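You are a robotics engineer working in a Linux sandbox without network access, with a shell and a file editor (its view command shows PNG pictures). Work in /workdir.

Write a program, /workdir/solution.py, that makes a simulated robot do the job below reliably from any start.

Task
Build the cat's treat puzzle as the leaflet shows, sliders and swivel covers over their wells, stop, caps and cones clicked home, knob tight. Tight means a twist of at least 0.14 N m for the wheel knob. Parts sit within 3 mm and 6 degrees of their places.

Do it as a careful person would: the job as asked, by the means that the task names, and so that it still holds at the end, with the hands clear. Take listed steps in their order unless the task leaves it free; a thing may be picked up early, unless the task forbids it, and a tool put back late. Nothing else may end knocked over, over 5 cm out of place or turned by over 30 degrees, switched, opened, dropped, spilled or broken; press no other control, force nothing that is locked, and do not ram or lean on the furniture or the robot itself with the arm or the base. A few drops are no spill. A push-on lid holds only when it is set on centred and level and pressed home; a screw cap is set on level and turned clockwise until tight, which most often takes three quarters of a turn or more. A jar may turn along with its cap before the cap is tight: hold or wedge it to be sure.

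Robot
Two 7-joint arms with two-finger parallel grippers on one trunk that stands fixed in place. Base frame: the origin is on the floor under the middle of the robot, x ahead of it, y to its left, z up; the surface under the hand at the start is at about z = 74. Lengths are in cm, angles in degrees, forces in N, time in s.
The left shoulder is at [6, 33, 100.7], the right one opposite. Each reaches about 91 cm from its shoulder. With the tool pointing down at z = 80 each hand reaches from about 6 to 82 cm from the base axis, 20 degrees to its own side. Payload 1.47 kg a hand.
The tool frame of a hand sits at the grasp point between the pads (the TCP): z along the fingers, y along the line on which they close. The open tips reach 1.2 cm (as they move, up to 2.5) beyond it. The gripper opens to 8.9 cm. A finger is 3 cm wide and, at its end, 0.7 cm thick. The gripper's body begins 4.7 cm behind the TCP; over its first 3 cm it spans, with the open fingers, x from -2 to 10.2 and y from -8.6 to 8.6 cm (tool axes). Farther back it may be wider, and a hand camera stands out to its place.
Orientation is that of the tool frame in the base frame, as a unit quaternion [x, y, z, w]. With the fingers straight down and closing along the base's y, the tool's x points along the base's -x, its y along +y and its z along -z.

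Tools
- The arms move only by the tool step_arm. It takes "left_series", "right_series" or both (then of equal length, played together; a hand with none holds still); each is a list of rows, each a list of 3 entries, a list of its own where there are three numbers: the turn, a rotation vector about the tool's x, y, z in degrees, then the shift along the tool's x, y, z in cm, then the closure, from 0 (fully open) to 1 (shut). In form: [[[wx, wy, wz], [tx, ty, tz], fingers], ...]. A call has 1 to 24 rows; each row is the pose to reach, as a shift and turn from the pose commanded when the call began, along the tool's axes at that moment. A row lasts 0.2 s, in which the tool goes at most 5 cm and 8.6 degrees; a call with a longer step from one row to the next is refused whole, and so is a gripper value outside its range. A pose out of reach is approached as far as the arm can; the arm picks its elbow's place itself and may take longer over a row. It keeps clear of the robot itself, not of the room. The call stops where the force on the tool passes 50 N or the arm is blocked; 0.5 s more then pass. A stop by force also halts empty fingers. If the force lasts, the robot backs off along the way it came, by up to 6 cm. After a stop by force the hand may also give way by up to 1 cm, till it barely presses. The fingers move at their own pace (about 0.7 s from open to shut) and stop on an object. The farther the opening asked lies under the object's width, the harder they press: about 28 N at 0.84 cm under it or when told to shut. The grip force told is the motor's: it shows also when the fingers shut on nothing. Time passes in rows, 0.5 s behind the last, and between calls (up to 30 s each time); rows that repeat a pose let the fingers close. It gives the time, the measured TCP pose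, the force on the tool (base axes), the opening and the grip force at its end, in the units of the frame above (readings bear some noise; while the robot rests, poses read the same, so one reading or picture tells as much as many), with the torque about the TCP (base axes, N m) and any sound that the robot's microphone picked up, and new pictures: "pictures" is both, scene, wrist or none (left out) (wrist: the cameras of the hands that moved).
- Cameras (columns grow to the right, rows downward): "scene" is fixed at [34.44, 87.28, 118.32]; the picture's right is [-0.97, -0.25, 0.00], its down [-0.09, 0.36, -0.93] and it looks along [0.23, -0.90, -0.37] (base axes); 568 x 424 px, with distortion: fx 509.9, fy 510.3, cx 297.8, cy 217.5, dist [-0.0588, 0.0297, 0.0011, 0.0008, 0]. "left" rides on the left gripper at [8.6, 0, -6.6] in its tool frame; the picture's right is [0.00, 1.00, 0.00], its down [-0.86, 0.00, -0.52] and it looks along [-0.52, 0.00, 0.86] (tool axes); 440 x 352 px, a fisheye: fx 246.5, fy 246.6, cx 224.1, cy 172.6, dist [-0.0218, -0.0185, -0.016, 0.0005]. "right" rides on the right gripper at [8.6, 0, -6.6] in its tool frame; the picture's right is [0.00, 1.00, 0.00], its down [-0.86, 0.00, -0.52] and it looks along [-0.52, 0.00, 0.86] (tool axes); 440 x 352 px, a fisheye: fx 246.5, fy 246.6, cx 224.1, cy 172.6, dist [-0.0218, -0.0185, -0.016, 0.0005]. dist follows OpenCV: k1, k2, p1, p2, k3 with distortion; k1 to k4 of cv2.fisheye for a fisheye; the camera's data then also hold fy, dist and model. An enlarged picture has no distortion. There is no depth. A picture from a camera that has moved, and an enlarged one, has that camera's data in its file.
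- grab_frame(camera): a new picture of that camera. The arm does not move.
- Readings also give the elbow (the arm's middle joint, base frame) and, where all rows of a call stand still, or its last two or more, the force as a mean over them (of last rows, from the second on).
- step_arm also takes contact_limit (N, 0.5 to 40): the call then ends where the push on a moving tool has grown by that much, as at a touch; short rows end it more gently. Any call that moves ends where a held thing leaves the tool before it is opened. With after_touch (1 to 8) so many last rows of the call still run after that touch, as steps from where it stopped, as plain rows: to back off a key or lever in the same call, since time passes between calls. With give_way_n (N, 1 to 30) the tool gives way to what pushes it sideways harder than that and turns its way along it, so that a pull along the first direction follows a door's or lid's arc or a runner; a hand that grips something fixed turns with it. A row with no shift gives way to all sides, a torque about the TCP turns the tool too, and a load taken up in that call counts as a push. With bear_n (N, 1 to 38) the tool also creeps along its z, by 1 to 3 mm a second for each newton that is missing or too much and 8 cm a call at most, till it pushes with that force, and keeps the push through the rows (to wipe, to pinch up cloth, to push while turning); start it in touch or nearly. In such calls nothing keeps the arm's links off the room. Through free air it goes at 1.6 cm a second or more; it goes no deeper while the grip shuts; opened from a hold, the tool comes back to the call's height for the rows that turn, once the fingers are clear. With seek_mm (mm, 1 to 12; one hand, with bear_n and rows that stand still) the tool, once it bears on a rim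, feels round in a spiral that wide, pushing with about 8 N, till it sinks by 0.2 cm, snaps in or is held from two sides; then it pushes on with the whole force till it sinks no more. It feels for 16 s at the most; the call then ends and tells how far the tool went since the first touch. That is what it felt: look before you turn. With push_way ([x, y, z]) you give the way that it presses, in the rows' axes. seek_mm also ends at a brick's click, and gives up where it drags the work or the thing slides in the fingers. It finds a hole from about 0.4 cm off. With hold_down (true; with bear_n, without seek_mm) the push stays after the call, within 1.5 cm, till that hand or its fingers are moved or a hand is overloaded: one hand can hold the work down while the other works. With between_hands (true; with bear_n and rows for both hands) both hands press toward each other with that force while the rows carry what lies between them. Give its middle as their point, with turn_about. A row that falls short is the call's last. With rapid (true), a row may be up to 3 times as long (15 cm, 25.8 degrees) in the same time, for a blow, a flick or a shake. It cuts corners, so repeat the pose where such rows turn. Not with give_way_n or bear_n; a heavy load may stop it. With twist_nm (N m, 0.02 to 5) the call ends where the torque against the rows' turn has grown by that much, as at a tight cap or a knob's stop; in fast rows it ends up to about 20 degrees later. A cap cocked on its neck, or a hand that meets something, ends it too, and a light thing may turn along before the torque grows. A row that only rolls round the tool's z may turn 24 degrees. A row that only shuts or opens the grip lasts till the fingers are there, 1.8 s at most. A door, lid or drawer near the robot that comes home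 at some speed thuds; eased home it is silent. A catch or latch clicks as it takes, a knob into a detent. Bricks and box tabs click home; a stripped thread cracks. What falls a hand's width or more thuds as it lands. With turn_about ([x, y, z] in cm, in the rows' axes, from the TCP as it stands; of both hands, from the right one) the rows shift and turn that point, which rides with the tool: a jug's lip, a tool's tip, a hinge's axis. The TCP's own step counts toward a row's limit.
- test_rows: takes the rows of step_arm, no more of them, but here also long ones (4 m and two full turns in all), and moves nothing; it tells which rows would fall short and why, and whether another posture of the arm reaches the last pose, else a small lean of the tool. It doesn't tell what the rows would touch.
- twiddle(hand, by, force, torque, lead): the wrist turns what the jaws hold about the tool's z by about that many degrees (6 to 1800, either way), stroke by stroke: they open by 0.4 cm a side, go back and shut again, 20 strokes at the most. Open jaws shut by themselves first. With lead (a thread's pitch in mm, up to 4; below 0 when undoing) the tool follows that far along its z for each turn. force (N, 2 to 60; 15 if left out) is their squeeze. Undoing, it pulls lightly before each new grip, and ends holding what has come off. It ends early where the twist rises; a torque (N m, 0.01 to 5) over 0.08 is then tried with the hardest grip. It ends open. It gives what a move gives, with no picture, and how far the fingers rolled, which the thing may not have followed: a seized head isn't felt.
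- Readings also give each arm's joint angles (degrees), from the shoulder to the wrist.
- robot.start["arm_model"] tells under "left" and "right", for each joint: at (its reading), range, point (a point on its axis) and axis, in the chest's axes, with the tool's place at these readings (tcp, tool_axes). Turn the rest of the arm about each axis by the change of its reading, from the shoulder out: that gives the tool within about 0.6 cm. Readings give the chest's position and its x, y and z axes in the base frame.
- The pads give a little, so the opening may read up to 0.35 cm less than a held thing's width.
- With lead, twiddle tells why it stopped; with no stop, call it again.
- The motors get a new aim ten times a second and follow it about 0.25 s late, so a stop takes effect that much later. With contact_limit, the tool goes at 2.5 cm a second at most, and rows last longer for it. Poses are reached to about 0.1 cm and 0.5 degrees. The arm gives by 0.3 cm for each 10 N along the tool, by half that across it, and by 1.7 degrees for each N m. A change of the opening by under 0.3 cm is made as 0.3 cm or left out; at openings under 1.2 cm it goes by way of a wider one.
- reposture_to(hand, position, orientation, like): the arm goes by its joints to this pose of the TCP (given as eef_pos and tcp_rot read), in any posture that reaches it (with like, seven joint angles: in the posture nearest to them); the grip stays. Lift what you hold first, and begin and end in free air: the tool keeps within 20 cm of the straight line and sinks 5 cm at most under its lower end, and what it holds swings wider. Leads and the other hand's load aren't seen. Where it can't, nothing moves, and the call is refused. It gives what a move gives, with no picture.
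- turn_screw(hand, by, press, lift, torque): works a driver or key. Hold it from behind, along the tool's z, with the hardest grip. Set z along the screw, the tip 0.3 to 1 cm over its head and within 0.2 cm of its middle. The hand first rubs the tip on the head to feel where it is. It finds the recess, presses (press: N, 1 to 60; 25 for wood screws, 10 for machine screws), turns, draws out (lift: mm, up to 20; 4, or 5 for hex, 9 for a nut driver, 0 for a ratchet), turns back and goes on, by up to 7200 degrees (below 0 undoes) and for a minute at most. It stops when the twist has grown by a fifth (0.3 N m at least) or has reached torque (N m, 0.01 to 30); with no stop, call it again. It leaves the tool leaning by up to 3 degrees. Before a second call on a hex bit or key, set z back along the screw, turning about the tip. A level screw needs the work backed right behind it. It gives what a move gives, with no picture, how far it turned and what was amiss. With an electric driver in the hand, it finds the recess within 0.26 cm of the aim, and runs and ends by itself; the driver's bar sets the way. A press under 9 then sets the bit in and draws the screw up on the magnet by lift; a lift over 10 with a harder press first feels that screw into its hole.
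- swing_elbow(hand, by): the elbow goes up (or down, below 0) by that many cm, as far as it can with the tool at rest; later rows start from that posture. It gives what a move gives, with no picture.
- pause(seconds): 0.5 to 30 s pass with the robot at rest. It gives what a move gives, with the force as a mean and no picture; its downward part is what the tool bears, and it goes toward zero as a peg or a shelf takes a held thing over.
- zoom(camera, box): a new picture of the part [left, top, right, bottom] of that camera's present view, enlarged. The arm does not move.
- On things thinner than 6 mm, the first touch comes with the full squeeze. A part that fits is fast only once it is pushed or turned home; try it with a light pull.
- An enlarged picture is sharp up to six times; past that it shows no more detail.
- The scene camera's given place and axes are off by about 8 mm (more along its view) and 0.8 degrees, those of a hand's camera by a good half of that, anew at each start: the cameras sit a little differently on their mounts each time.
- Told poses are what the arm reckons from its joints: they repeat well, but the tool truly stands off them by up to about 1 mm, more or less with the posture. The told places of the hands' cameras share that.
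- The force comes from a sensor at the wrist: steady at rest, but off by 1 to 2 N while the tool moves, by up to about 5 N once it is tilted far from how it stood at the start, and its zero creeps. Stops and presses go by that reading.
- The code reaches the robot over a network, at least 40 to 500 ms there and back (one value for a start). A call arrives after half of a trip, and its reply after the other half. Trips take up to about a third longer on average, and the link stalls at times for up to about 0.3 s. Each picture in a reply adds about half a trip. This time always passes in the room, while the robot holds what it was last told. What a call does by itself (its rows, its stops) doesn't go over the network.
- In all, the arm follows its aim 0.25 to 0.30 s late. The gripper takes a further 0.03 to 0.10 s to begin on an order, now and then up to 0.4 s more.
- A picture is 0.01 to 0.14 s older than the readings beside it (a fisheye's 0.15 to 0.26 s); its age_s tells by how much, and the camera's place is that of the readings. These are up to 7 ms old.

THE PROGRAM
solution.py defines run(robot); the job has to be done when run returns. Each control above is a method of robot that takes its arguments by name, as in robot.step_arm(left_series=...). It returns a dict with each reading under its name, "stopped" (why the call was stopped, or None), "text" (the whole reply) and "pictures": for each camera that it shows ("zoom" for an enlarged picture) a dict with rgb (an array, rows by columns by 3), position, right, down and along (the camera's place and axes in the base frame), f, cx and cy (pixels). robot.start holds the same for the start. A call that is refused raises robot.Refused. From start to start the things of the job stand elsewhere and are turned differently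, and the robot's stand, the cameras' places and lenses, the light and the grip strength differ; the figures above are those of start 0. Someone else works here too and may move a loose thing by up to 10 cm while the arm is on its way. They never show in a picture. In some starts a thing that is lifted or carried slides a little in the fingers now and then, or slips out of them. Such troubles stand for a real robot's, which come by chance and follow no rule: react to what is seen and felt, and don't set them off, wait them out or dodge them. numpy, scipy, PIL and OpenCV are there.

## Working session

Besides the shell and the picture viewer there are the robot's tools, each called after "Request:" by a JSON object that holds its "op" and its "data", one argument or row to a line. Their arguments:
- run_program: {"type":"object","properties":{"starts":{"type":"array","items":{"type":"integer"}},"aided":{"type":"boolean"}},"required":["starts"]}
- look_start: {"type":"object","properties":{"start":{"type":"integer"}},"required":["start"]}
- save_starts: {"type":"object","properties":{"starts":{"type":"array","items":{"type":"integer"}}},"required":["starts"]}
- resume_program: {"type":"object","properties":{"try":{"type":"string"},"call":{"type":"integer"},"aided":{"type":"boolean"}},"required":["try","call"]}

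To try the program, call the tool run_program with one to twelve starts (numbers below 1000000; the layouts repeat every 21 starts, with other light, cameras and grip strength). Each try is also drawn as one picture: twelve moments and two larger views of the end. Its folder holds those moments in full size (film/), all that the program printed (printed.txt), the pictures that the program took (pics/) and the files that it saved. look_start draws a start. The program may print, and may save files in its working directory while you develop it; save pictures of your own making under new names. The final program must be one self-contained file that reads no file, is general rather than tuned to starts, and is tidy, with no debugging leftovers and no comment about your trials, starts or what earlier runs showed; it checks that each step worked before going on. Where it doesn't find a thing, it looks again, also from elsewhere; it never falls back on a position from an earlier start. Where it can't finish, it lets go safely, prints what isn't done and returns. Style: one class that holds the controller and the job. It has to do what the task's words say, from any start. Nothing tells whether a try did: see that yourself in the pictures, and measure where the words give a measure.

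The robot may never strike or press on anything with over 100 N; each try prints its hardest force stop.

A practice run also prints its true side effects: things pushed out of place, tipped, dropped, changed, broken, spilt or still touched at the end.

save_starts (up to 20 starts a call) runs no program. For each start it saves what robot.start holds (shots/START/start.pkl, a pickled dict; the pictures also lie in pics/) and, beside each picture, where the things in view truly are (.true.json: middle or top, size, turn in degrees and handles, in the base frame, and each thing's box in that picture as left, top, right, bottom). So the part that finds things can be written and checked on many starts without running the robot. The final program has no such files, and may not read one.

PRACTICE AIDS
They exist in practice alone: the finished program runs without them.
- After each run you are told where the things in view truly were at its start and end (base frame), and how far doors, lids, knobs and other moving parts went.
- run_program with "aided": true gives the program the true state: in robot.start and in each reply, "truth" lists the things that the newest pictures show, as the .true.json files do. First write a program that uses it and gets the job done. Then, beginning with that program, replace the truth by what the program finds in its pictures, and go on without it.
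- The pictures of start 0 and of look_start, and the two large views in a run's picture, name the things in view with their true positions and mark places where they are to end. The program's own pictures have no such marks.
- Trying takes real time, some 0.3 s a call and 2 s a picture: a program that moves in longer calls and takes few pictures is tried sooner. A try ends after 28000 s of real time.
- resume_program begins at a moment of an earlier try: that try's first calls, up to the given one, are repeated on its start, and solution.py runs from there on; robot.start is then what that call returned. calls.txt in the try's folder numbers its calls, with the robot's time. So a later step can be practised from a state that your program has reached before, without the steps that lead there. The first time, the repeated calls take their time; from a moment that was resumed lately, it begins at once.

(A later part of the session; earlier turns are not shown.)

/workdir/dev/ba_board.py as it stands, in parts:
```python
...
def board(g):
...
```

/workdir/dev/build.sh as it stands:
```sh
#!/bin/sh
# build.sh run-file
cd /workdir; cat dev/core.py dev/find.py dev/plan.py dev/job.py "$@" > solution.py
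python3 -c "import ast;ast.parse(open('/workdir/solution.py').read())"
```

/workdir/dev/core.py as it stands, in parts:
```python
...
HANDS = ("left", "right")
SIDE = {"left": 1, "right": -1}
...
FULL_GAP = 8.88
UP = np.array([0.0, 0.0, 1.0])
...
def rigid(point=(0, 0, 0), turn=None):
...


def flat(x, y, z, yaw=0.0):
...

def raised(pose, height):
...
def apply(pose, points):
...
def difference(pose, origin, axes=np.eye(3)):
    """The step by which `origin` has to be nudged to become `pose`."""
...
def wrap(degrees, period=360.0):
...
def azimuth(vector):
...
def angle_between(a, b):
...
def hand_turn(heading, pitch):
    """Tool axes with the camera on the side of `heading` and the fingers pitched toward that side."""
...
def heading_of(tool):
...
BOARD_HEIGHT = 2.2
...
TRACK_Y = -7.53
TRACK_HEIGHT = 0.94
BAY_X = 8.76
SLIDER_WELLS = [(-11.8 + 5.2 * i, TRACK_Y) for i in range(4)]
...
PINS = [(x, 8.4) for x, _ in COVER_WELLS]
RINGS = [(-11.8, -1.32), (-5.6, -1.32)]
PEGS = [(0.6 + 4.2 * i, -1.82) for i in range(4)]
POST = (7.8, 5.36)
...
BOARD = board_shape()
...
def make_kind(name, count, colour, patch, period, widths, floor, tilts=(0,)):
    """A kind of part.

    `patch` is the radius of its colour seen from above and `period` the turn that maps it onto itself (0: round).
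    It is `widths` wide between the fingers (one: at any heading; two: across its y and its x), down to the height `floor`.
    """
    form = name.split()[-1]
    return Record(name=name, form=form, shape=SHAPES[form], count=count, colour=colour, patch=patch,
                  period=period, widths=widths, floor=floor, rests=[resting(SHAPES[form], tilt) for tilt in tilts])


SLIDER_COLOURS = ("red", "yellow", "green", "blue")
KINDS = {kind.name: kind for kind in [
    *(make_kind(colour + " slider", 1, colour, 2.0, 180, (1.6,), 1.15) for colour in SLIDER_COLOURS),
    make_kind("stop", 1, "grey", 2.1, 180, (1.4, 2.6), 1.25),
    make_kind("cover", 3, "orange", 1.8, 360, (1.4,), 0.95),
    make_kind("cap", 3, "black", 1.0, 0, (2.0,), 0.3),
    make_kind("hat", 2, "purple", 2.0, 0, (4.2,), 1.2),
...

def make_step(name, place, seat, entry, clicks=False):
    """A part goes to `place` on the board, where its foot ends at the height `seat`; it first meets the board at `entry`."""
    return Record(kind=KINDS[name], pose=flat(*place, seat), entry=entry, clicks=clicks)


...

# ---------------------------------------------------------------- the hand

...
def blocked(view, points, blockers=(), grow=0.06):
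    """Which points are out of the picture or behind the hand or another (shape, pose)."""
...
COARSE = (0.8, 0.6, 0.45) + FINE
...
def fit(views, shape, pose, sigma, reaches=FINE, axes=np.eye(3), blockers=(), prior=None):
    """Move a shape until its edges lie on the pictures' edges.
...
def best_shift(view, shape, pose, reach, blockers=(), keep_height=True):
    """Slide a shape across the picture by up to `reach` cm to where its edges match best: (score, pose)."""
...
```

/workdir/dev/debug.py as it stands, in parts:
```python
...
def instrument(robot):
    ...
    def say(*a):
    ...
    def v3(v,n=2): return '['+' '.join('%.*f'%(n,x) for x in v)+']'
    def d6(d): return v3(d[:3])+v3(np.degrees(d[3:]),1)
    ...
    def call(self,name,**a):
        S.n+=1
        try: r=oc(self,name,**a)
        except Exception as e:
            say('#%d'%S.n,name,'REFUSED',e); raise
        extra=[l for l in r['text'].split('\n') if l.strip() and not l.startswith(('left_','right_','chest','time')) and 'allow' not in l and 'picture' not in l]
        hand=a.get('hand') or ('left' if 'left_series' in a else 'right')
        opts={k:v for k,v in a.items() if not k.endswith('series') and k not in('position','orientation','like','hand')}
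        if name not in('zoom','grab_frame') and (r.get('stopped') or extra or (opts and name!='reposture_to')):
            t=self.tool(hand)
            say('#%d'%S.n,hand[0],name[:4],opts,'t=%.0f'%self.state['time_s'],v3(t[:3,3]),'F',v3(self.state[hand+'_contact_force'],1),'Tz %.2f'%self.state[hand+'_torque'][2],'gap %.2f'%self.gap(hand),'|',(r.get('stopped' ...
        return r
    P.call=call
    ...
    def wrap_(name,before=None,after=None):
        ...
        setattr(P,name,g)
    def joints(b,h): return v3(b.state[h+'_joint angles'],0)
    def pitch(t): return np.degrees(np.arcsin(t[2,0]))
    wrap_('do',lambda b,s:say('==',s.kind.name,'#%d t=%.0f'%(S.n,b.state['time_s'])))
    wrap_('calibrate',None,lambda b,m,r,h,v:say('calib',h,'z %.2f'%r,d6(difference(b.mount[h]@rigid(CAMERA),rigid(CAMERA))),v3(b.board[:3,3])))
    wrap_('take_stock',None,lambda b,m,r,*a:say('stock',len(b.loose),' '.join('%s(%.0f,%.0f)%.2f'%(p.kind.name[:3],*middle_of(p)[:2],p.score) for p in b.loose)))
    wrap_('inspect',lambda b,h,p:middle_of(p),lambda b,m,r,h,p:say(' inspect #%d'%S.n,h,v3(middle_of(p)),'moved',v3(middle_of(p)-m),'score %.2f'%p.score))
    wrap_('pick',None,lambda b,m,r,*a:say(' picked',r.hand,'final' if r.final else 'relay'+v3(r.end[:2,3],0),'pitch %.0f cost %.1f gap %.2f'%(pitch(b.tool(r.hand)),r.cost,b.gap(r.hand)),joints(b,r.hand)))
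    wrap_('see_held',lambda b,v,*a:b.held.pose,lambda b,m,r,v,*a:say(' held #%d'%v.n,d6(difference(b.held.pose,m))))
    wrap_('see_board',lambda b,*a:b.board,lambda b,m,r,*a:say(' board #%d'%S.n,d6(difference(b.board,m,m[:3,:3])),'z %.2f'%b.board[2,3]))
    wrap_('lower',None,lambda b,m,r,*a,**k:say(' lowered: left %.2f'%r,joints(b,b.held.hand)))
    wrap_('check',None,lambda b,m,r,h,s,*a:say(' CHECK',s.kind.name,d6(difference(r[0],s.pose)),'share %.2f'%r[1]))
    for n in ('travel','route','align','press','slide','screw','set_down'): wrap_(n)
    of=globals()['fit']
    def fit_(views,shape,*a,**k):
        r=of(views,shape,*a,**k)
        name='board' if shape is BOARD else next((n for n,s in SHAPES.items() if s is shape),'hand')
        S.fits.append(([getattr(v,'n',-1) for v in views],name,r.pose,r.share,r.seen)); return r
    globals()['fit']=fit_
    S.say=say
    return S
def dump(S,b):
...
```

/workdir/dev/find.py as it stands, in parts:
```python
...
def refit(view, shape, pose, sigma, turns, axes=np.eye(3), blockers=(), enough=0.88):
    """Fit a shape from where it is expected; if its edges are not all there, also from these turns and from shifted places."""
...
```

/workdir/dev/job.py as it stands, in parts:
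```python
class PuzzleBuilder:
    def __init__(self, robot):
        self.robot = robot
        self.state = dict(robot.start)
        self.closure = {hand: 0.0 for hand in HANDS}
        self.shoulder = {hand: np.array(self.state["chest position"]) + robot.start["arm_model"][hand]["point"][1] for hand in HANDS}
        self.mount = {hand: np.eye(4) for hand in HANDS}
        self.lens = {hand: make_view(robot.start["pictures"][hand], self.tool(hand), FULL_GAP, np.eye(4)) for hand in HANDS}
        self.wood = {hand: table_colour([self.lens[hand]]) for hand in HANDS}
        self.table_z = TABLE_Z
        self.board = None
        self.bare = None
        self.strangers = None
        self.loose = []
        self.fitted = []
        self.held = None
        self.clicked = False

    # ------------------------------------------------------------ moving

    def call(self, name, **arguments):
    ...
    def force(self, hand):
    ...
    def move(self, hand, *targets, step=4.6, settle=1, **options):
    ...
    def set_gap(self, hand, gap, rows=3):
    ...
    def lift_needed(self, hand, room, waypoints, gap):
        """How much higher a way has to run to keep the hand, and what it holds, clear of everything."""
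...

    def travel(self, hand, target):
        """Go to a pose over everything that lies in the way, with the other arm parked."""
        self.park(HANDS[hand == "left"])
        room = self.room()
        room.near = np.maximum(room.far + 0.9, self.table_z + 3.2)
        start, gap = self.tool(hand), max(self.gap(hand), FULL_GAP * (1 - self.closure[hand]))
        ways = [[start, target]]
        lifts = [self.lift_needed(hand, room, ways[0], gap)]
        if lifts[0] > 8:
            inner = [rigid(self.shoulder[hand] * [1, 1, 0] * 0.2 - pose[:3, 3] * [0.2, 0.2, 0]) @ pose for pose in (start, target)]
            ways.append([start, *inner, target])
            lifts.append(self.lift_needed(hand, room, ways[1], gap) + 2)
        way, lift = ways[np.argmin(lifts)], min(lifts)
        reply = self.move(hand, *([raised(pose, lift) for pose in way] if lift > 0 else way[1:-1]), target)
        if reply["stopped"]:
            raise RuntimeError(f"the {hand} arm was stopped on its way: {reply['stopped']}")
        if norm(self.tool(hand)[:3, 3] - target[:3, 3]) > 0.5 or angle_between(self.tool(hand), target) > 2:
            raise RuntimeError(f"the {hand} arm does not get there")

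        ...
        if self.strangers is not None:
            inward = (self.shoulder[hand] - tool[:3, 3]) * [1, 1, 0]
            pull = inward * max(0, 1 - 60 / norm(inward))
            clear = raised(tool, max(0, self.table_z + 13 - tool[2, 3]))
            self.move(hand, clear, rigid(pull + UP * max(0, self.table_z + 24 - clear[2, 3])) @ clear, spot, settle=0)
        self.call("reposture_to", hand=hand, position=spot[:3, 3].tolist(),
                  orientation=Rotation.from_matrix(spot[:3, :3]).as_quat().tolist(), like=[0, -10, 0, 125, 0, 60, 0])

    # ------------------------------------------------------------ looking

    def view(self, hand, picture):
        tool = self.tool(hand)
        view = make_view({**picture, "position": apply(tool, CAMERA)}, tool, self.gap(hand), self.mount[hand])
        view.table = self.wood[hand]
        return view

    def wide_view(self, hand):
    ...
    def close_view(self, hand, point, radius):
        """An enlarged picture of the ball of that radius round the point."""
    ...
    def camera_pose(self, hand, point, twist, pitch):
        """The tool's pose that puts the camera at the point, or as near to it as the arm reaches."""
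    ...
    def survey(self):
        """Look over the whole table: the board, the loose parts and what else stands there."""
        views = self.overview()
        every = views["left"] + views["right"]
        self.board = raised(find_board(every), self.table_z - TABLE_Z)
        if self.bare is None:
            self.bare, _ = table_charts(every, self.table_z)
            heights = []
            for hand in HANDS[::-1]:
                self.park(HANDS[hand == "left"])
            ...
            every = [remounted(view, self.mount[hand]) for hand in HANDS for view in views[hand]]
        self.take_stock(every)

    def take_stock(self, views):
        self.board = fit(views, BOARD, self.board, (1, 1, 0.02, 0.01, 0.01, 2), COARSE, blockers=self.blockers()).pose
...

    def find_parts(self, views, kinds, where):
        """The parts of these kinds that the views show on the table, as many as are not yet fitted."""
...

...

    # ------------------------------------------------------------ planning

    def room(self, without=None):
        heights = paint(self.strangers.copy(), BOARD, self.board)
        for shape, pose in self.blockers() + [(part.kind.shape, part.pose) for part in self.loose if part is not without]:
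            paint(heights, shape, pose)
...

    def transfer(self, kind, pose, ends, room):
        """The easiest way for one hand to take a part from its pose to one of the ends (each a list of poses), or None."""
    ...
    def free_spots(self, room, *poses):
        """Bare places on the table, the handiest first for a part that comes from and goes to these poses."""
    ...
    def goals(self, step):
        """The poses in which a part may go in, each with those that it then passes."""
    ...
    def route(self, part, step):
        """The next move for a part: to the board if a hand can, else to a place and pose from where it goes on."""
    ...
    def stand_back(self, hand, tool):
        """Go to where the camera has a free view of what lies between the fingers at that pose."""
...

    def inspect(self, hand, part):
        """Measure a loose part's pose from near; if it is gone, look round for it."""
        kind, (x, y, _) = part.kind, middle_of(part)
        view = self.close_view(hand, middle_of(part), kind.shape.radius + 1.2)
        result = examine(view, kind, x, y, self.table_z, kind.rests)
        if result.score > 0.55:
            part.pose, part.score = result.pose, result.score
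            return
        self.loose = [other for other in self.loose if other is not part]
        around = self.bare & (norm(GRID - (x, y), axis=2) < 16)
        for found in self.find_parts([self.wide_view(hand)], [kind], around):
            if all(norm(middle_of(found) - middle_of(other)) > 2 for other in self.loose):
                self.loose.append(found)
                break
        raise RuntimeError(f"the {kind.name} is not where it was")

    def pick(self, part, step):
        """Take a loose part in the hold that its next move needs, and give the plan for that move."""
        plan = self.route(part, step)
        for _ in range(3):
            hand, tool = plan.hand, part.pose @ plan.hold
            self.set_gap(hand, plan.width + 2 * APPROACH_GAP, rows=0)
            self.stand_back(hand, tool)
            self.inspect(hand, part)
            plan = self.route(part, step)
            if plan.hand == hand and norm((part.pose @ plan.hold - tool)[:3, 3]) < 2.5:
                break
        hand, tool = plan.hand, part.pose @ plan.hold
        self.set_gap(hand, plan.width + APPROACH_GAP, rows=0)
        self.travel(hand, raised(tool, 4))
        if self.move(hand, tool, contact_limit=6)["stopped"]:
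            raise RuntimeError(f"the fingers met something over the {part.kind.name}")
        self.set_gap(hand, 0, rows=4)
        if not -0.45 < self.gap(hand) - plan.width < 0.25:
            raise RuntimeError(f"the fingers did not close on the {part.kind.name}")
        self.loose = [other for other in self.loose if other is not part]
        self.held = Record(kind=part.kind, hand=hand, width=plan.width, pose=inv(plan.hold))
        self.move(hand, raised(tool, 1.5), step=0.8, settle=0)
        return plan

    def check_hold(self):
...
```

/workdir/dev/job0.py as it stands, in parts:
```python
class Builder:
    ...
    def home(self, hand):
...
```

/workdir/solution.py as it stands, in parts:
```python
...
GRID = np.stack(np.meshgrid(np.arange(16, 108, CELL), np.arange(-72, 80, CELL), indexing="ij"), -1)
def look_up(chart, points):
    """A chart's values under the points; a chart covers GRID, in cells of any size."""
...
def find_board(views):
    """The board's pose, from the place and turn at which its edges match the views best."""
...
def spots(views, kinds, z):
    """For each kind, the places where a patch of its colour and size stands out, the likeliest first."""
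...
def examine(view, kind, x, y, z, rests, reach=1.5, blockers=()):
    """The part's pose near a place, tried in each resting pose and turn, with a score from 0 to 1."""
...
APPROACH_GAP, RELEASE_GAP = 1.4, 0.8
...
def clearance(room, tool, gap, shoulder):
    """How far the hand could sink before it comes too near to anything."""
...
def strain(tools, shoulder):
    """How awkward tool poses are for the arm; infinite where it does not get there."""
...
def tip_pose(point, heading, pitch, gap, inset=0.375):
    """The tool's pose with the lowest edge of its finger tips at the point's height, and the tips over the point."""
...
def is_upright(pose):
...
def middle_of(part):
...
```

```bash
cd /workdir && cp dev/job.py dev/job_v1.py && python3 - <<'EOF'
def sub(path, old, new, count=1):
    s=open(path).read()
    assert old in s, (path, old[:60])
    open(path,'w').write(s.replace(old,new,count))
def cut(path, start, end, new):
    s=open(path).read(); i=s.index(start); j=s.index(end,i) if end else len(s)
    open(path,'w').write(s[:i]+new+s[j:])
J='dev/job.py'
cut(J,'    def travel(self','    # ------------------------------------------------------------ looking','''    def cross_to(self, hand, target):
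        """Go to a pose over everything that lies in the way, and tell whether the tool got there."""
        room = self.room()
        room.near = np.maximum(room.far + 0.9, self.table_z + 3.2)
        start, gap = self.tool(hand), max(self.gap(hand), FULL_GAP * (1 - self.closure[hand]))
        ways = [[start, target]]
        lifts = [self.lift_needed(hand, room, ways[0], gap)]
        if lifts[0] > 8:
            inner = [rigid(self.shoulder[hand] * [1, 1, 0] * 0.2 - pose[:3, 3] * [0.2, 0.2, 0]) @ pose for pose in (start, target)]
            ways.append([start, *inner, target])
            lifts.append(self.lift_needed(hand, room, ways[1], gap) + 2)
        way, lift = ways[np.argmin(lifts)], min(lifts)
        reply = self.move(hand, *([raised(pose, lift) for pose in way] if lift > 0 else way[1:-1]), target)
        if reply["stopped"]:
            raise RuntimeError(f"the {hand} arm was stopped on its way: {reply['stopped']}")
        return norm(self.tool(hand)[:3, 3] - target[:3, 3]) < 0.5 and angle_between(self.tool(hand), target) < 2

    def travel(self, hand, target):
        """Go to a pose with the other arm parked; an arm that has wound itself up starts afresh from its own parking place."""
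        self.park(HANDS[hand == "left"])
        _, _, upper_roll, _, fore_roll, wrist_bend, _ = self.state[hand + "_joint angles"]
        if not self.held and (wrist_bend < 5 or abs(fore_roll) > 75 or abs(upper_roll) > 70):
            self.park(hand)
        if not self.cross_to(hand, target):
            self.park(hand)
            if not self.cross_to(hand, target):
                raise RuntimeError(f"the {hand} arm does not get there")

    def park(self, hand):
        """Bring a hand high up to its own side, with the elbow up."""
        tool, spot = self.tool(hand), rigid((36, 40 * SIDE[hand], self.table_z + 34), hand_turn(0, 0))
        if norm(tool[:3, 3] - spot[:3, 3]) < 1:
            return
        if self.strangers is not None:
            inward = (self.shoulder[hand] - tool[:3, 3]) * [1, 1, 0]
            pull = inward * max(0, 1 - 60 / norm(inward))
            clear = raised(tool, max(0, self.table_z + 13 - tool[2, 3]))
            self.move(hand, clear, rigid(pull + UP * max(0, self.table_z + 24 - clear[2, 3])) @ clear, spot, settle=0)
        self.call("reposture_to", hand=hand, position=spot[:3, 3].tolist(),
                  orientation=Rotation.from_matrix(spot[:3, :3]).as_quat().tolist(), like=[0, -10, 0, 125, 0, 60, 0])

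''')
cut(J,'    def find_parts(self','    # ------------------------------------------------------------ planning','''    def find_parts(self, views, kinds, where, known=()):
        """The parts of these kinds that the views show on the table, other than those fitted or known."""
        found, blockers = [], [(BOARD, self.board), *self.blockers()]
        for name, places in spots(views, kinds, self.table_z).items():
            kind = KINDS[name]
            for x, y in [place for place in places if look_up(where, place)][:kind.count + 3]:
                point = np.array([[x, y, self.table_z + 1]])
                near = sorted((v for v in views if not blocked(v, point, grow=0.3)[0]), key=lambda v: norm(v.camera[:3, 3] - point))
                results = [examine(view, kind, x, y, self.table_z, kind.rests, blockers=blockers) for view in near[:2]]
                found += [Record(kind=kind, pose=result.pose, score=result.score) for result in results if result.score > 0.5]
        parts = []
        for part in sorted(found, key=lambda part: -part.score):
            same = sum(other.kind is part.kind for other in [*parts, *known, *self.fitted])
            if same < part.kind.count and all(norm(middle_of(part) - middle_of(other)) > 2 for other in [*parts, *known]):
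                parts.append(part)
        return parts

    def look_round(self, hand, kind, point):
        """Look for a missing part near a point, from two sides."""
        views = []
        self.set_gap(hand, 0, rows=0)
        for twist in (-40, 40):
            pose = self.camera_pose(hand, (np.clip(point[0], 42, 72), point[1], self.table_z + 30), twist, 20)
            self.travel(hand, raised(pose, max(0, 2 - clearance(self.room(), pose, 0, self.shoulder[hand]))))
            views.append(self.wide_view(hand))
        around = self.bare & (norm(GRID - point[:2], axis=2) < 25)
        self.loose += [part for part in self.find_parts(views, [kind], around, self.loose) if part.score > 0.66]

    def blockers(self, hand=None, without=None):
        """The parts that may hide the board's edges."""
        parts = [(part.kind.shape, self.board @ part.pose) for part in self.fitted if part is not without]
        return parts + ([(self.held.kind.shape, self.held_pose())] if self.held and hand else [])

    def see_board(self, hand, *views):
        """Place the board anew, as it may have been pushed; the first view is a wide one."""
        def from_guess(guess):
            self.board = flat(*guess[:2, 3], self.table_z + BOARD_HEIGHT, azimuth(guess[:3, 0]))
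            return fit(views, BOARD, self.board, (0.5, 0.5, 0.08, 0.1, 0.1, 2), blockers=self.blockers(hand))

        before = self.board
        best = from_guess(before)
        if best.share < 0.55:
            guesses = [best_shift(views[0], BOARD, before, 2.5, self.blockers(hand))[1], find_board(views[:1])]
            guesses = [fit(views[:1], BOARD, guess, (1, 1, 0.02, 0.01, 0.01, 3), COARSE).pose for guess in guesses]
            best = max([best, *map(from_guess, guesses)], key=lambda result: result.share)
        self.board = best.pose if best.share > 0.4 else before
        if best.share <= 0.4:
            self.surveyed = False
            raise RuntimeError("the board is not to be seen")

    def see_held(self, below=0.0):
        """Measure how the held part really sits in the fingers, from a close view that also shows what lies below it."""
        hand, shape, expected = self.held.hand, self.held.kind.shape, self.held_pose()
        view = self.close_view(hand, apply(expected, shape.centre) - UP * below / 2, shape.radius + 1.5)
        turns = [(0, 0, -6), (0, 0, 6), (0, -8, 0), (0, 8, 0)]
        best = refit(view, shape, expected, (0.3, 0.1, 0.2, 1, 3, 3), turns, view.tool[:3, :3], enough=0.8)
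        if best.share < 0.35:
            raise RuntimeError(f"the {self.held.kind.name} does not sit in the fingers as it should")
        self.held.pose = inv(view.tool) @ best.pose
        return view

''')
sub(J,'''        for shape, pose in self.blockers() + [(part.kind.shape''','''        for shape, pose in self.blockers(without=without) + [(part.kind.shape''')
sub(J,'''        self.clicked = False

''','''        self.clicked = False
        self.surveyed = False

''')
sub(J,'''        self.take_stock(every)
''','''        self.take_stock(every)
        self.surveyed = True
''')
cut(J,'    def inspect(self',None,'''    def inspect(self, hand, part):
        """Measure a loose part's pose from near; if it is gone, look round for it."""
        kind, point = part.kind, middle_of(part)
        view = self.close_view(hand, point, kind.shape.radius + 1.2)
        result = examine(view, kind, *point[:2], self.table_z, kind.rests, blockers=[(BOARD, self.board), *self.blockers()])
        if result.score < 0.62:
            self.forget(part)
            self.look_round(hand, kind, point)
            raise RuntimeError(f"the {kind.name} is not where it was")
        part.pose, part.score = result.pose, result.score

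    def forget(self, part):
        self.loose, self.fitted = ([other for other in parts if other is not part] for parts in (self.loose, self.fitted))

    def grasp(self, part, pose, plan):
        """Close the fingers on a part that lies at that pose."""
        hand, tool = plan.hand, pose @ plan.hold
        self.set_gap(hand, plan.width + APPROACH_GAP, rows=0)
        self.travel(hand, raised(tool, 4))
        zero = self.force(hand)
        if self.move(hand, tool, contact_limit=6)["stopped"]:
            raise RuntimeError(f"the fingers met something over the {part.kind.name}")
        self.set_gap(hand, 0, rows=4)
        if not -0.45 < self.gap(hand) - plan.width < 0.25:
            raise RuntimeError(f"the fingers did not close on the {part.kind.name}")
        self.forget(part)
        self.held = Record(kind=part.kind, hand=hand, width=plan.width, pose=inv(plan.hold), lay=pose, zero=zero, step=None)
        self.clicked = False

    def pick(self, part, step):
        """Take a loose part in the hold that its next move needs, and give the plan for that move."""
        plan = self.route(part, step)
        for _ in range(3):
            hand, tool = plan.hand, part.pose @ plan.hold
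            self.set_gap(hand, plan.width + 2 * APPROACH_GAP, rows=0)
            self.stand_back(hand, tool)
            self.inspect(hand, part)
            plan = self.route(part, step)
            if plan.hand == hand and norm((part.pose @ plan.hold - tool)[:3, 3]) < 2.5:
                break
        self.grasp(part, part.pose, plan)
        self.move(plan.hand, raised(self.tool(plan.hand), 1.5), step=0.8, settle=0)
        self.check_hold()
        return plan

    def check_hold(self):
        if abs(self.gap(self.held.hand) - self.held.width) > 0.6:
            raise RuntimeError(f"the {self.held.kind.name} has slipped from the fingers")

    def held_pose(self):
        return self.tool(self.held.hand) @ self.held.pose

    def release(self):
        """Open the fingers, note where the part is left, and rise clear."""
        held, pose, self.held = self.held, self.held_pose(), None
        if held.step:
            self.fitted.append(Record(kind=held.kind, pose=inv(self.board) @ pose, step=held.step, hand=held.hand,
                                      tool=inv(self.board) @ self.tool(held.hand), fast=self.clicked))
        else:
            self.loose.append(Record(kind=held.kind, pose=pose, score=1.0))
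        self.set_gap(held.hand, held.width + RELEASE_GAP)
        self.move(held.hand, raised(self.tool(held.hand), 4), step=1.5, settle=0)

    def set_down(self, end, by_sight=True):
        """Put the held part on the table, to be taken anew."""
        hand = self.held.hand
        self.travel(hand, raised(end, 3.5) @ inv(self.held.pose))
        self.check_hold()
        if by_sight:
            self.see_held()
            self.move(hand, raised(end, 0.8) @ inv(self.held.pose), settle=0, contact_limit=5)
        self.move(hand, raised(end, -0.6) @ inv(self.held.pose), step=0.15, settle=0, contact_limit=3)
        self.release()

    def put_aside(self):
        """Put the held part on a free place, the same way up as it lay before."""
        hand, held, room = self.held.hand, self.held, self.room()
        self.move(hand, raised(self.tool(hand), 4), step=1.0, contact_limit=15)
        rest = rigid(turn=held.lay[:3, :3])
        rest = rigid(-apply(rest, held.kind.shape.centre) * [1, 1, 0] - UP * apply(rest, held.kind.shape.corners)[:, 2].min()) @ rest
        ends = np.array([spot @ flat(0, 0, 0, turn) @ rest for spot in self.free_spots(room, self.tool(hand))[:40] for turn in range(0, 360, 30)])
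        costs = strain(ends @ inv(held.pose), self.shoulder[hand]) + np.arange(len(ends)) / 100
        for end in ends[np.argsort(costs)[:np.isfinite(costs).sum()]]:
            if clearance(room, raised(end, 1) @ inv(held.pose), held.width + RELEASE_GAP, self.shoulder[hand]) > 0:
                return self.set_down(end, by_sight=False)
        raise RuntimeError(f"there is no room to put the {held.kind.name} down")

    # ------------------------------------------------------------ fitting a part

    def align(self, place, height):
        """Look at the held part and the board, bring the one to that height over a pose on the other, and give by how much it was off."""
        hand, corners = self.held.hand, self.held.kind.shape.corners
        self.check_hold()
        self.held.zero = self.force(hand)
        close = self.see_held(height)
        self.see_board(hand, self.wide_view(hand), close)
        goal = self.board @ raised(place, height)
        if clearance(self.room(), self.board @ place @ inv(self.held.pose), self.held.width + RELEASE_GAP, self.shoulder[hand]) < -0.25:
            raise RuntimeError(f"the {self.held.kind.name} has slid too far in the fingers")
        miss = norm((apply(goal, corners) - apply(self.held_pose(), corners))[:, :2], axis=1).max()
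        if miss > 1.5:
            self.travel(hand, raised(goal, 1) @ inv(self.held.pose))
        else:
            self.move(hand, goal @ inv(self.held.pose))
        return miss

    def lower(self, place):
        """Lower the held part until it rests on something, and give how high it then is over its place."""
        hand = self.held.hand
        self.move(hand, self.board @ raised(place, -0.6) @ inv(self.held.pose), step=0.2, settle=0, contact_limit=5)
        self.check_hold()
        return (inv(self.board) @ self.held_pose())[2, 3] - place[2, 3]

    def insert(self, step, place):
        """Put the held part in at a pose on the board; if it does not go in there, try close by."""
        hand, height = self.held.hand, step.entry - place[2, 3] + 0.5
        self.travel(hand, self.board @ raised(place, height + 1.1) @ inv(self.held.pose))
        self.align(place, height)
        for x, y in [(0, 0), (0, 0), (0, 0.12), (0, -0.12), (0.12, 0), (-0.12, 0)]:
            aim = rigid((x, y, 0)) @ place
            for _ in range(4):
                if self.align(aim, height) < 0.15 + np.hypot(x, y):
                    break
            if self.lower(aim) < step.rests_at + 0.22:
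                self.held.step = step
                return
            self.move(hand, self.board @ raised(place, height) @ inv(self.held.pose), step=0.5)
        raise RuntimeError(f"the {step.kind.name} does not go in")

    def guide(self, step):
        """Move the held part along its track or about its pin to its place, giving way where it rubs."""
        hand, pivot = self.held.hand, rigid(step.kind.pivot)
        start, end = self.held_pose() @ pivot, self.board @ step.pose @ pivot
        shift = (end - start)[:3, 3] * [1, 1, 0]
        turn = wrap(azimuth(end[:3, 0]) - azimuth(start[:3, 0]), step.kind.period)
        count = int(max(norm(shift) / 5, abs(turn) / 8)) + 1
        along = shift / max(norm(shift), 1)
        for index in range(count):
            push = self.force(hand) - self.held.zero
            relief = (push - along * (push @ along)) * [0.015, 0.015, 0.03] + UP * (0.03 if index == 0 else 0)
            point = apply(self.held_pose(), step.kind.pivot)
            self.move(hand, rigid(relief) @ self.tool(hand), settle=0)
            stopped = self.move(hand, flat(*(point + shift / count), turn / count) @ rigid(-point) @ self.tool(hand), step=0.5, contact_limit=12)["stopped"]
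            if stopped or (self.force(hand) - self.held.zero) @ along < -5:
                return

    def press(self, part):
        """Press a part from above with the shut finger tips, ever harder and without a sideways push, until it clicks."""
        hand, tool = part.hand, self.board @ part.tool
        top = apply(self.board @ part.step.pose, [0, 0, part.kind.shape.corners[:, 2].max()])
        over = tip_pose(top + UP, heading_of(tool), np.degrees(np.arcsin(tool[2, 0])), 0, inset=0.1)
        if norm((self.tool(hand) - over)[:2, 3]) > 2:
            self.travel(hand, raised(over, 3))
        self.move(hand, raised(self.tool(hand), max(0, over[2, 3] + 0.5 - self.tool(hand)[2, 3])), settle=0)
        self.set_gap(hand, 0)
        self.move(hand, over)
        zero, sunk, self.clicked = self.force(hand), np.zeros(3), False
        self.move(hand, raised(over, -1.5), step=0.15, settle=0, contact_limit=4)
        for _ in range(12):
            push = self.force(hand) - zero
            if self.clicked or push[2] > 45.5:
                break
            shift = np.r_[0.025 * push[:2], -min(0.5, (48 - push[2]) / 28)]
            sunk += shift
            if self.move(hand, rigid(shift) @ self.tool(hand), step=0.2, settle=0)["stopped"]:
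                sunk[:] = 0
                break
        self.move(hand, rigid(-sunk) @ self.tool(hand), rigid(2 * UP - sunk) @ self.tool(hand), step=0.7)
        part.fast = self.clicked
        if not part.fast:
            raise RuntimeError(f"the {part.kind.name} does not click home")

    def screw(self, step):
        hand = self.held.hand
        self.call("twiddle", hand=hand, by=720, force=15, torque=0.2, lead=1.5)

    def locate(self, view, part):
        """Measure a fitted part's pose on the board, and give how far it is from its place (cm, degrees)."""
        kind, blockers = part.kind, [(BOARD, self.board), *self.blockers(without=part)]
        start = self.board @ flat(*part.pose[:2, 3], part.step.pose[2, 3], azimuth(part.pose[:3, 0]))
        result = refit(view, kind.shape, start, (0.4, 0.4, 0.05, 0.5, 0.5, 5), [(0, 0, -8), (0, 0, 8)], blockers=blockers, enough=0.7)
        if result.share < 0.45:
            raise RuntimeError(f"the {kind.name} is not to be seen on the board")
        part.pose = inv(self.board) @ result.pose
        return norm((part.pose - part.step.pose)[:2, 3]), abs(wrap(azimuth(part.pose[:3, 0]), kind.period)) if kind.period else 0

    def in_place(self, part):
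        """Look at a fitted part from near, and tell whether it sits where it belongs."""
        hand, shape = part.hand, part.kind.shape
        self.set_gap(hand, 7, rows=0)
        self.stand_back(hand, self.board @ part.tool)
        close = self.close_view(hand, apply(self.board @ part.pose, shape.centre), shape.radius + 1.5)
        self.see_board(hand, self.wide_view(hand), close)
        shift, turn = self.locate(close, part)
        return shift < 0.2 and turn < 3.5

    def adjust(self, part):
        """Take hold of a slider or a cover again and bring it to its place."""
        pose = self.board @ part.pose
        goal = min((way[-1] for way in self.goals(part.step)), key=lambda goal: angle_between(goal, pose))
        plan = self.transfer(part.kind, pose, [[goal]], self.room(without=part))
        if not plan:
            raise RuntimeError(f"no hand can take the {part.kind.name} on the board")
        self.grasp(part, pose, plan)
        self.held.step = part.step
        self.guide(part.step)
        self.release()

    # ------------------------------------------------------------ the job

    def fetch(self, step):
        """Get a part for the step into a hand, upright and held so that it can go in, and give its pose on the board."""
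        for _ in range(6):
            if not self.surveyed or not any(part.kind is step.kind for part in self.loose):
                self.survey()
            parts = [part for part in self.loose if part.kind is step.kind]
            if not parts:
                break
            plan = self.pick(max(parts, key=lambda part: part.score + is_upright(part.pose)), step)
            if plan.final:
                return inv(self.board) @ plan.end
            self.set_down(plan.end)
        raise RuntimeError(f"no {step.kind.name} could be fetched")

    def fitted_part(self, step):
        return next((part for part in self.fitted if part.step is step), None)

    def carry_out(self, step):
        if not self.fitted_part(step):
            self.insert(step, self.fetch(step))
            if step.kind.form == "slider":
                self.guide(step)
            if step.kind.form == "knob":
                self.screw(step)
            self.release()
        if step.clicks and not self.fitted_part(step).fast:
            self.press(self.fitted_part(step))
        for _ in range(5):
            if self.in_place(self.fitted_part(step)):
                return
            if step.kind.form in ("slider", "cover"):
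                self.adjust(self.fitted_part(step))
        raise RuntimeError(f"the {step.kind.name} is not in its place")

    def recover(self):
        """After a trouble, get the hands empty and clear."""
        if self.held:
            self.call("pause", seconds=1)
            held, point = self.held, self.held_pose()[:3, 3]
            if self.gap(held.hand) < 0.3 and not held.step:
                self.held = None
                self.look_round(held.hand, held.kind, point)
            elif held.step:
                self.release()
            else:
                self.put_aside()
        for hand in HANDS:
            if self.tool(hand)[2, 3] < self.table_z + 9:
                if self.closure[hand] == 1 and self.gap(hand) > 0.3:
                    self.set_gap(hand, self.gap(hand) + RELEASE_GAP)
                self.move(hand, raised(self.tool(hand), 4), step=1.5)

    def do(self, step):
        """Carry out one step of the leaflet, beginning anew after each trouble; tell whether it is done."""
        for attempt in range(7):
            try:
                if attempt:
                    self.recover()
                self.carry_out(step)
                return True
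            except (RuntimeError, self.robot.Refused) as trouble:
                print(f"Trouble: {trouble}.")
        return False

    def build(self):
        for hand in HANDS:
            self.park(hand)
        for step in STEPS:
            if not self.do(step):
                self.recover()
                print("not done:", step.kind.name)
        for hand in HANDS:
            self.park(hand)
''')
C='dev/core.py'
sub(C,'''patch=patch,
                  period=period,''','''patch=patch,
                  pivot=(0, 4.2 if form == "cover" else 0, 0), period=period,''')
cut(C,'def make_step(','# ---------------------------------------------------------------- the hand','''def make_step(name, place, seat, entry, rests_at=0.0, clicks=False):
    """A part goes to `place` on the board, where its foot ends at the height `seat`.

    It first meets the board at the height `entry`, and stays `rests_at` over its seat until it is pressed or screwed home.
    """
    return Record(kind=KINDS[name], pose=flat(*place, seat), entry=entry, rests_at=rests_at, clicks=clicks)


STEPS = [
    *(make_step(colour + " slider", well, 0, TRACK_HEIGHT) for colour, well in zip(SLIDER_COLOURS, SLIDER_WELLS)),
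    make_step("stop", (BAY_X, TRACK_Y), 0, TRACK_HEIGHT, 0.2, clicks=True),
    *(make_step("cover", (x, y - 4.2), 0, 2.0) for x, y in PINS),
    *(make_step("cap", pin, 0.75, 2.0, 0.3, clicks=True) for pin in PINS),
    *(make_step("hat", ring, 0, 0.64) for ring in RINGS),
    *(make_step("cone", peg, 0, 1.0, 0.25, clicks=True) for peg in PEGS),
    make_step("wheel", POST, 0, 3.76),
    make_step("knob", POST, 2.7, 3.76, 1.1)]


''')
D='dev/debug.py'
sub(D,'''        if name not in('zoom','grab_frame') and (r.get('stopped') or extra or (opts and name!='reposture_to')):
            t=self.tool(hand)
            say('#%d'%S.n,hand[0],name[:4],opts,'t=%.0f'%self.state['time_s'],v3(t[:3,3]),'F',v3(self.state[hand+'_contact_force'],1),'Tz %.2f'%self.state[hand+'_torque'][2],'gap %.2f'%self.gap(hand),'|',(r.get('stopped') or '')[:110],'|',' / '.join(extra)[:260])
''','''        st=r.get('stopped') or ''
        extra=[l for l in extra if not (st and st[:30] in l)]
        if 'changed by as much' in st: st='TOUCH'
        if name not in('zoom','grab_frame') and (st or extra or (opts and name!='reposture_to') or norm(self.force(hand))>7):
            t=self.tool(hand)
            say(' #%d'%S.n,hand[0],name[:4],' '.join('%s=%s'%(k[:7],v) for k,v in opts.items()),v3(t[:3,3]),'F',v3(self.state[hand+'_contact_force'],1),'Tz %.2f'%self.state[hand+'_torque'][2],'gap %.2f'%self.gap(hand),st[:200],' / '.join(extra)[:300])
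''')
cut(D,"    wrap_('see_held'","    of=globals()","""    def last(name):
        f=[f for f in S.fits[-40:] if (f[1]=='board')==(name=='board') and S.n-f[0][0]<2]
        return 'sh %.2f/%d x%d'%(max(x[3] for x in f),f[-1][4],len(f)) if f else ''
    wrap_('see_held',lambda b,*a:b.held.pose,lambda b,m,r,*a:say(' held #%d'%r.n,d6(difference(b.held.pose,m)),last('p')))
    wrap_('see_board',lambda b,*a:b.board,lambda b,m,r,*a:say(' board #%d'%S.n,d6(difference(b.board,m,m[:3,:3])),'z %.2f'%b.board[2,3],last('board')))
    wrap_('lower',None,lambda b,m,r,*a,**k:say(' lowered: left %.2f'%r,joints(b,b.held.hand)))
    wrap_('locate',None,lambda b,m,r,v,p,*a:say(' CHECK #%d'%v.n,p.kind.name,d6(difference(p.pose,p.step.pose)),'off %.2f %.1f'%r,last('p')))
    wrap_('look_round',lambda b,h,k,p:(say(' look_round #%d'%S.n,k.name,v3(p,0)),len(b.loose))[1],lambda b,m,r,*a:say(' found',' '.join('%s%s%.2f'%(p.kind.name[:3],v3(middle_of(p),1),p.score) for p in b.loose[m:])))
    wrap_('park',lambda b,h:norm(b.tool(h)[:2,3]-(36,40*SIDE[h]))>2 and joints(b,h),lambda b,m,r,h:m and say(' parked',h,m))
    for n in ('adjust','put_aside','recover'): wrap_(n,lambda b,*a,n=n:say(' >>',n,'#%d'%S.n))
    for n in ('travel','route','align','press','guide','screw','set_down','insert','grasp','fetch','carry_out'): wrap_(n)
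""")
EOF
cat > dev/run_knob.py <<'EOF'
def run(robot):
    S=instrument(robot); b=PuzzleBuilder(robot); t=time.time()
    try:
        for hand in HANDS: b.park(hand)
        b.do(STEPS[5]); b.do(STEPS[8]); b.do(STEPS[-2])
        st=STEPS[-1]
        b.insert(st,b.fetch(st)); h=b.held.hand
        S.say('KNOB AT',S.n,h,b.tool(h).round(2).tolist())
        for k in range(4):
            r=b.call("twiddle", hand=h, by=360, force=15, torque=0.2, lead=1.5)
            S.say(r['text'])
            b.wide_view(h)
            if k and 'twist' in r['text']: break
        b.release(); b.in_place(b.fitted[-1])
    except Exception: S.say(traceback.format_exc()); print('CRASH')
    finally:
        S.say('END calls',S.n,'real %.0f'%(time.time()-t)); dump(S,b)
EOF
dev/build.sh dev/debug.py dev/run_knob.py && python3 -m pyflakes solution.py 2>/dev/null | head; python3 dev/t4.py 2>&1 | cut -c1-900
```

```text
27 5.5s 19
hat(50,-24,0)0.95  con(49,-41,11)0.94  hat(45,4,-0)0.93  kno(76,-24,-0)0.91  con(78,-16,-154)0.91  con(71,-15,62)0.91  whe(59,-25,0)0.89  cov(37,28,104)0.89  con(74,-34,-124)0.89  cov(92,31,-119)0.88  red(69,34,124)0.88  sto(36,-10,76)0.88  gre(46,16,114)0.88  cov(38,14,-25)0.88  blu(46,40,75)0.84  yel(75,26,24)0.83  cap(68,29,-2)0.78  cap(64,47,-0)0.72  cap(73,51,-1)0.70
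red:l p-0 c0.7 | yel:l p0 c1.7 | gre:l p0 c0.6 | blu:l p0 c0.9 | sto:l p0 c0.6 | cov:l p0 c2.9 | cov:l p40 c21.6 | cov:l p-0 c1.7 | cap:l p10 c1.5 | cap:l p10 c1.6 | cap:l p10 c2.3 | hat:l p10 c1.8 | hat:l p0 c0.0 | con:r>(52,-32) p-35 c10.5 | con:r p0 c1.0 | con:r>(49,-6) p20 c4.7 | con:r>(44,-4) p60 c9.8 | con:r p0 c0.1 | con:r>(49,-10) p-0 c0.3 | con:r>(56,-16) p60 c9.7 | con:r p0 c0.1 | con:r>(60,-36) p-30 c11.4 | con:r p0 c0.2 | whe:r p10 c1.9 | kno:r p10 c1.7 1.0s
28 5.8s 19
hat(56,-20,-3)0.95  whe(85,-36,-0)0.92  hat(60,-28,-2)0.91  con(45,-33,164)0.91  con(73,-49,44)0.91  con(51,-14,10)0.90  con(52,-3,60)0.89  cov(51,36,-156)0.89  sto(75,-30,58)0.89  kno(61,-40,-2)0.87  cov(73,34,-45)0.86  cov(68,17,-100)0.84  red(52,5,49)0.83  yel(55,13,20)0.82  gre(88,26,82)0.81  blu(58,22,157)0.80  cap(46,19,-2)0.73  cap(78,23,1)0.72  cap(79,18,-0)0.65
red:r p10 c2.3 | yel:r p0 c1.0 | gre:l p30 c9.3 | blu:r p20 c4.5 | sto:r p-0 c1.8 | cov:l p20 c4.3 | cov:l p20 c4.7 | cov:r p30 c5.8 | cap:l p30 c6.4 | cap:l p30 c6.5 | cap:l p30 c8.8 | hat:l p10 c2.0 | hat:r p10 c2.6 | con:l>(56,-24) p-35 c12.8 | con:r p10 c2.0 | con:r>(60,-34) p-0 c0.9 | con:r>(56,-32) p55 c9.9 | con:r p0 c0.8 | con:l>(51,-18) p0 c0.2 | con:l>(52,-16) p55 c10.3 | con:r p0 c0.5 | con:l>(52,-8) p55 c9.9 | con:r p0 c0.3 | whe:r p20 c4.7 | kno:r p20 c3.8 1.0s
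36 5.2s 19
hat(44,-28,-2)0.95  hat(46,19,3)0.94  kno(60,-8,1)0.92  sto(47,-9,12)0.92  con(59,-16,93)0.91  con(79,-15,84)0.91  con(61,-32,-180)0.91  whe(68,-19,-0)0.90  red(58,43,90)0.89  con(34,-7,-106)0.88  cov(42,27,159)0.87  cov(68,56,119)0.87  yel(49,29,103)0.83  blu(35,42,7)0.82  cov(81,47,-156)0.79  gre(67,40,34)0.77  cap(75,37,2)0.70  cap(50,47,-6)0.69  cap(47,36,1)0.69
red:l p0 c0.9 | yel:l p0 c0.7 | gre:l p0 c0.6 | blu:l p0 c2.0 | sto:r p-0 c0.5 | cov:l p0 c1.1 | cov:l p0 c2.4 | cov:l p20 c4.9 | cap:l p10 c1.6 | cap:l p0 c0.6 | cap:l p0 c1.5 | hat:l p10 c1.7 | hat:l p0 c0.0 | con:r>(44,-4) p55 c10.4 | con:l p0 c0.0 | con:r>(53,-10) p10 c4.6 | con:r>(52,-12) p60 c9.6 | con:l p0 c0.1 | con:r>(58,-15) p-0 c0.0 | con:l>(52,-8) p55 c9.9 | con:l p0 c0.0 | con:l>(48,-4) p-35 c10.3 | con:l p0 c0.2 | whe:r p20 c4.2 | kno:l p10 c1.5 1.0s
```

Request:
{"op": "run_program", "data": {
  "starts": [0,2,3]
}}

```text
start 0: the program ran to its end; ended at 348 s after 165 calls; force stops 0; side effects: none; picture: runs/009_start0/film.png
truly, at the start (base frame, cm): puzzle board middle [46.0, -0.3, 77.0], turned 7.0 degrees; red slider middle [44.6, 27.1, 75.3], turned 121.0 degrees; yellow slider middle [68.1, 13.8, 75.3], turned 50.0 degrees; green slider middle [59.8, 25.3, 75.3], turned 105.0 degrees; blue slider middle [71.7, 0.0, 75.3], turned -160.0 degrees; swivel cover middle [38.7, 16.6, 75.2], turned -90.0 degrees; swivel cover middle [68.9, 38.6, 75.2], turned 172.0 degrees; swivel cover middle [74.9, 19.2, 75.2], turned -4.0 degrees; treat hat middle [70.5, -32.7, 75.4], turned -1.0 degrees; treat hat middle [43.5, -20.1, 75.4], turned 62.0 degrees; treat wheel middle [49.3, -30.9, 75.3], turned -91.0 degrees; track stop middle [67.3, -13.0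, 75.3], turned -87.0 degrees; pin cap middle [67.4, 30.8, 74.8], turned -109.0 degrees; pin cap middle [83.2, 28.8, 74.8], turned -100.0 degrees; pin cap middle [73.6, 31.3, 74.8], turned 25.0 degrees; paw cone middle [30.7, -29.5, 75.1], turned 46.0 degrees
truly, at the end (base frame, cm): puzzle board middle [46.0, -0.3, 77.0], turned 7.0 degrees; red slider middle [44.6, 27.1, 75.3], turned 121.0 degrees; yellow slider middle [68.1, 13.8, 75.3], turned 50.0 degrees; green slider middle [59.8, 25.3, 75.3], turned 105.0 degrees; blue slider middle [71.7, 0.0, 75.3], turned -160.0 degrees; swivel cover middle [38.7, 16.6, 75.2], turned -90.0 degrees; swivel cover middle [68.9, 38.6, 75.2], turned 172.0 degrees; swivel cover middle [33.1, 4.2, 77.4], turned 7.0 degrees; treat hat middle [70.5, -32.7, 75.4], turned -1.0 degrees; treat hat middle [43.5, -20.1, 75.4], turned 62.0 degrees; treat wheel middle [53.1, 6.1, 77.5], turned -57.0 degrees; track stop middle [67.3, -13.0, 75.3], turned -87.0 degrees; pin cap middle [67.4, 30.8, 74.8], turned -109.0 degrees; pin cap middle [32.9, 6.5, 77.8], turned -60.0 degrees; pin cap middle [73.6, 31.3, 74.8], turned 25.0 degrees; paw cone middle [30.7, -29.5, 75.1], turned 46.0 degrees
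Trouble: it found no way there; nothing moved.

start 2: the program ran to its end; ended at 247 s after 163 calls; force stops 0; side effects: none; picture: runs/009_start2/film.png
truly, at the start (base frame, cm): puzzle board middle [59.0, 0.8, 77.0], turned -5.0 degrees; red slider middle [55.7, 24.4, 75.3], turned -155.0 degrees; yellow slider middle [70.7, 20.6, 75.3], turned -27.0 degrees; green slider middle [81.3, 34.9, 75.3], turned -164.0 degrees; blue slider middle [38.6, 10.4, 75.3], turned -141.0 degrees; swivel cover middle [75.1, 48.7, 75.2], turned 9.0 degrees; swivel cover middle [63.9, 40.0, 75.2], turned 13.0 degrees; swivel cover middle [68.4, 30.2, 75.2], turned -154.0 degrees; treat hat middle [79.4, -33.8, 75.4], turned -156.0 degrees; treat hat middle [76.1, -22.2, 75.4], turned 68.0 degrees; treat wheel middle [63.7, -26.4, 75.3], turned -179.0 degrees; track stop middle [47.8, -24.6, 75.3], turned -115.0 degrees; pin cap middle [31.9, 34.1, 74.8], turned 77.0 degrees; pin cap middle [46.7, 23.6, 74.8], turned 148.0 degrees; pin cap middle [54.7, 30.8, 74.8], turned 151.0 degrees; paw cone middle [49.5, -19.0, 75.1], turned 2.0 degrees
truly, at the end (base frame, cm): puzzle board middle [59.0, 0.8, 77.0], turned -5.0 degrees; red slider middle [55.7, 24.4, 75.3], turned -155.0 degrees; yellow slider middle [70.7, 20.6, 75.3], turned -27.0 degrees; green slider middle [81.3, 34.9, 75.3], turned -164.0 degrees; blue slider middle [38.6, 10.4, 75.3], turned -141.0 degrees; swivel cover middle [47.4, 7.8, 77.4], turned -4.0 degrees; swivel cover middle [63.9, 40.0, 75.2], turned 13.0 degrees; swivel cover middle [68.4, 30.2, 75.2], turned -154.0 degrees; treat hat middle [79.4, -33.8, 75.4], turned -156.0 degrees; treat hat middle [76.1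, -22.2, 75.4], turned 68.0 degrees; treat wheel middle [67.3, 5.6, 77.5], turned -166.0 degrees; track stop middle [47.8, -24.6, 75.3], turned -115.0 degrees; pin cap middle [31.9, 34.1, 74.8], turned 77.0 degrees; pin cap middle [47.5, 10.2, 77.8], turned 125.0 degrees; pin cap middle [54.7, 30.8, 74.8], turned 151.0 degrees; paw cone middle [49.5, -19.0, 75.1], turned 2.0 degrees
CRASH

start 3: the program ran to its end; ended at 392 s after 175 calls; force stops 0; side effects: none; picture: runs/009_start3/film.png
truly, at the start (base frame, cm): puzzle board middle [47.8, -5.4, 77.0], turned 5.0 degrees; red slider middle [71.5, -4.9, 75.3], turned -14.0 degrees; yellow slider middle [56.1, 34.3, 75.3], turned 33.0 degrees; green slider middle [84.4, 23.8, 75.3], turned 104.0 degrees; blue slider middle [44.0, 19.6, 75.3], turned -19.0 degrees; swivel cover middle [69.6, 10.7, 75.2], turned 159.0 degrees; swivel cover middle [66.4, 37.0, 75.2], turned -160.0 degrees; swivel cover middle [61.8, 22.3, 75.2], turned -74.0 degrees; treat hat middle [87.8, -31.1, 75.4], turned 13.0 degrees; treat hat middle [58.1, -40.0, 75.4], turned 163.0 degrees; treat wheel middle [42.7, -42.7, 75.3], turned -65.0 degrees; track stop middle [72.7, -35.5, 75.3], turned -104.0 degrees; pin cap middle [70.3, 28.0, 74.8], turned -140.0 degrees; pin cap middle [62.1, 16.0, 74.8], turned -105.0 degrees; pin cap middle [69.3, 19.4, 74.8], turned 169.0 degrees; paw cone middle [71.8, -21.3, 75.1], turned -148.0 degrees
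truly, at the end (base frame, cm): puzzle board middle [47.8, -5.4, 77.0], turned 5.0 degrees; red slider middle [71.5, -4.9, 75.3], turned -14.0 degrees; yellow slider middle [56.1, 34.3, 75.3], turned 33.0 degrees; green slider middle [84.4, 23.8, 75.3], turned 104.0 degrees; blue slider middle [44.0, 19.6, 75.3], turned -19.0 degrees; swivel cover middle [69.6, 10.7, 75.2], turned 159.0 degrees; swivel cover middle [66.4, 37.0, 75.2], turned -160.0 degrees; swivel cover middle [35.1, -0.4, 77.4], turned 6.0 degrees; treat hat middle [87.8, -31.1, 75.4], turned 13.0 degrees; treat hat middle [58.1, -40.0, 75.4], turned 163.0 degrees; treat wheel middle [55.1, 0.8, 77.5], turned -36.0 degrees; track stop middle [72.7, -35.5, 75.3], turned -104.0 degrees; pin cap middle [70.3, 28.0, 74.8], turned -140.0 degrees; pin cap middle [34.9, 1.9, 77.8], turned -144.0 degrees; pin cap middle [69.3, 19.4, 74.8], turned 169.0 degrees; paw cone middle [71.8, -21.3, 75.1], turned -148.0 degrees
Trouble: the right arm was stopped on its way: stopped in row 7 (right hand): the held thing left the tool; the commanded pose is now the measured one.
```

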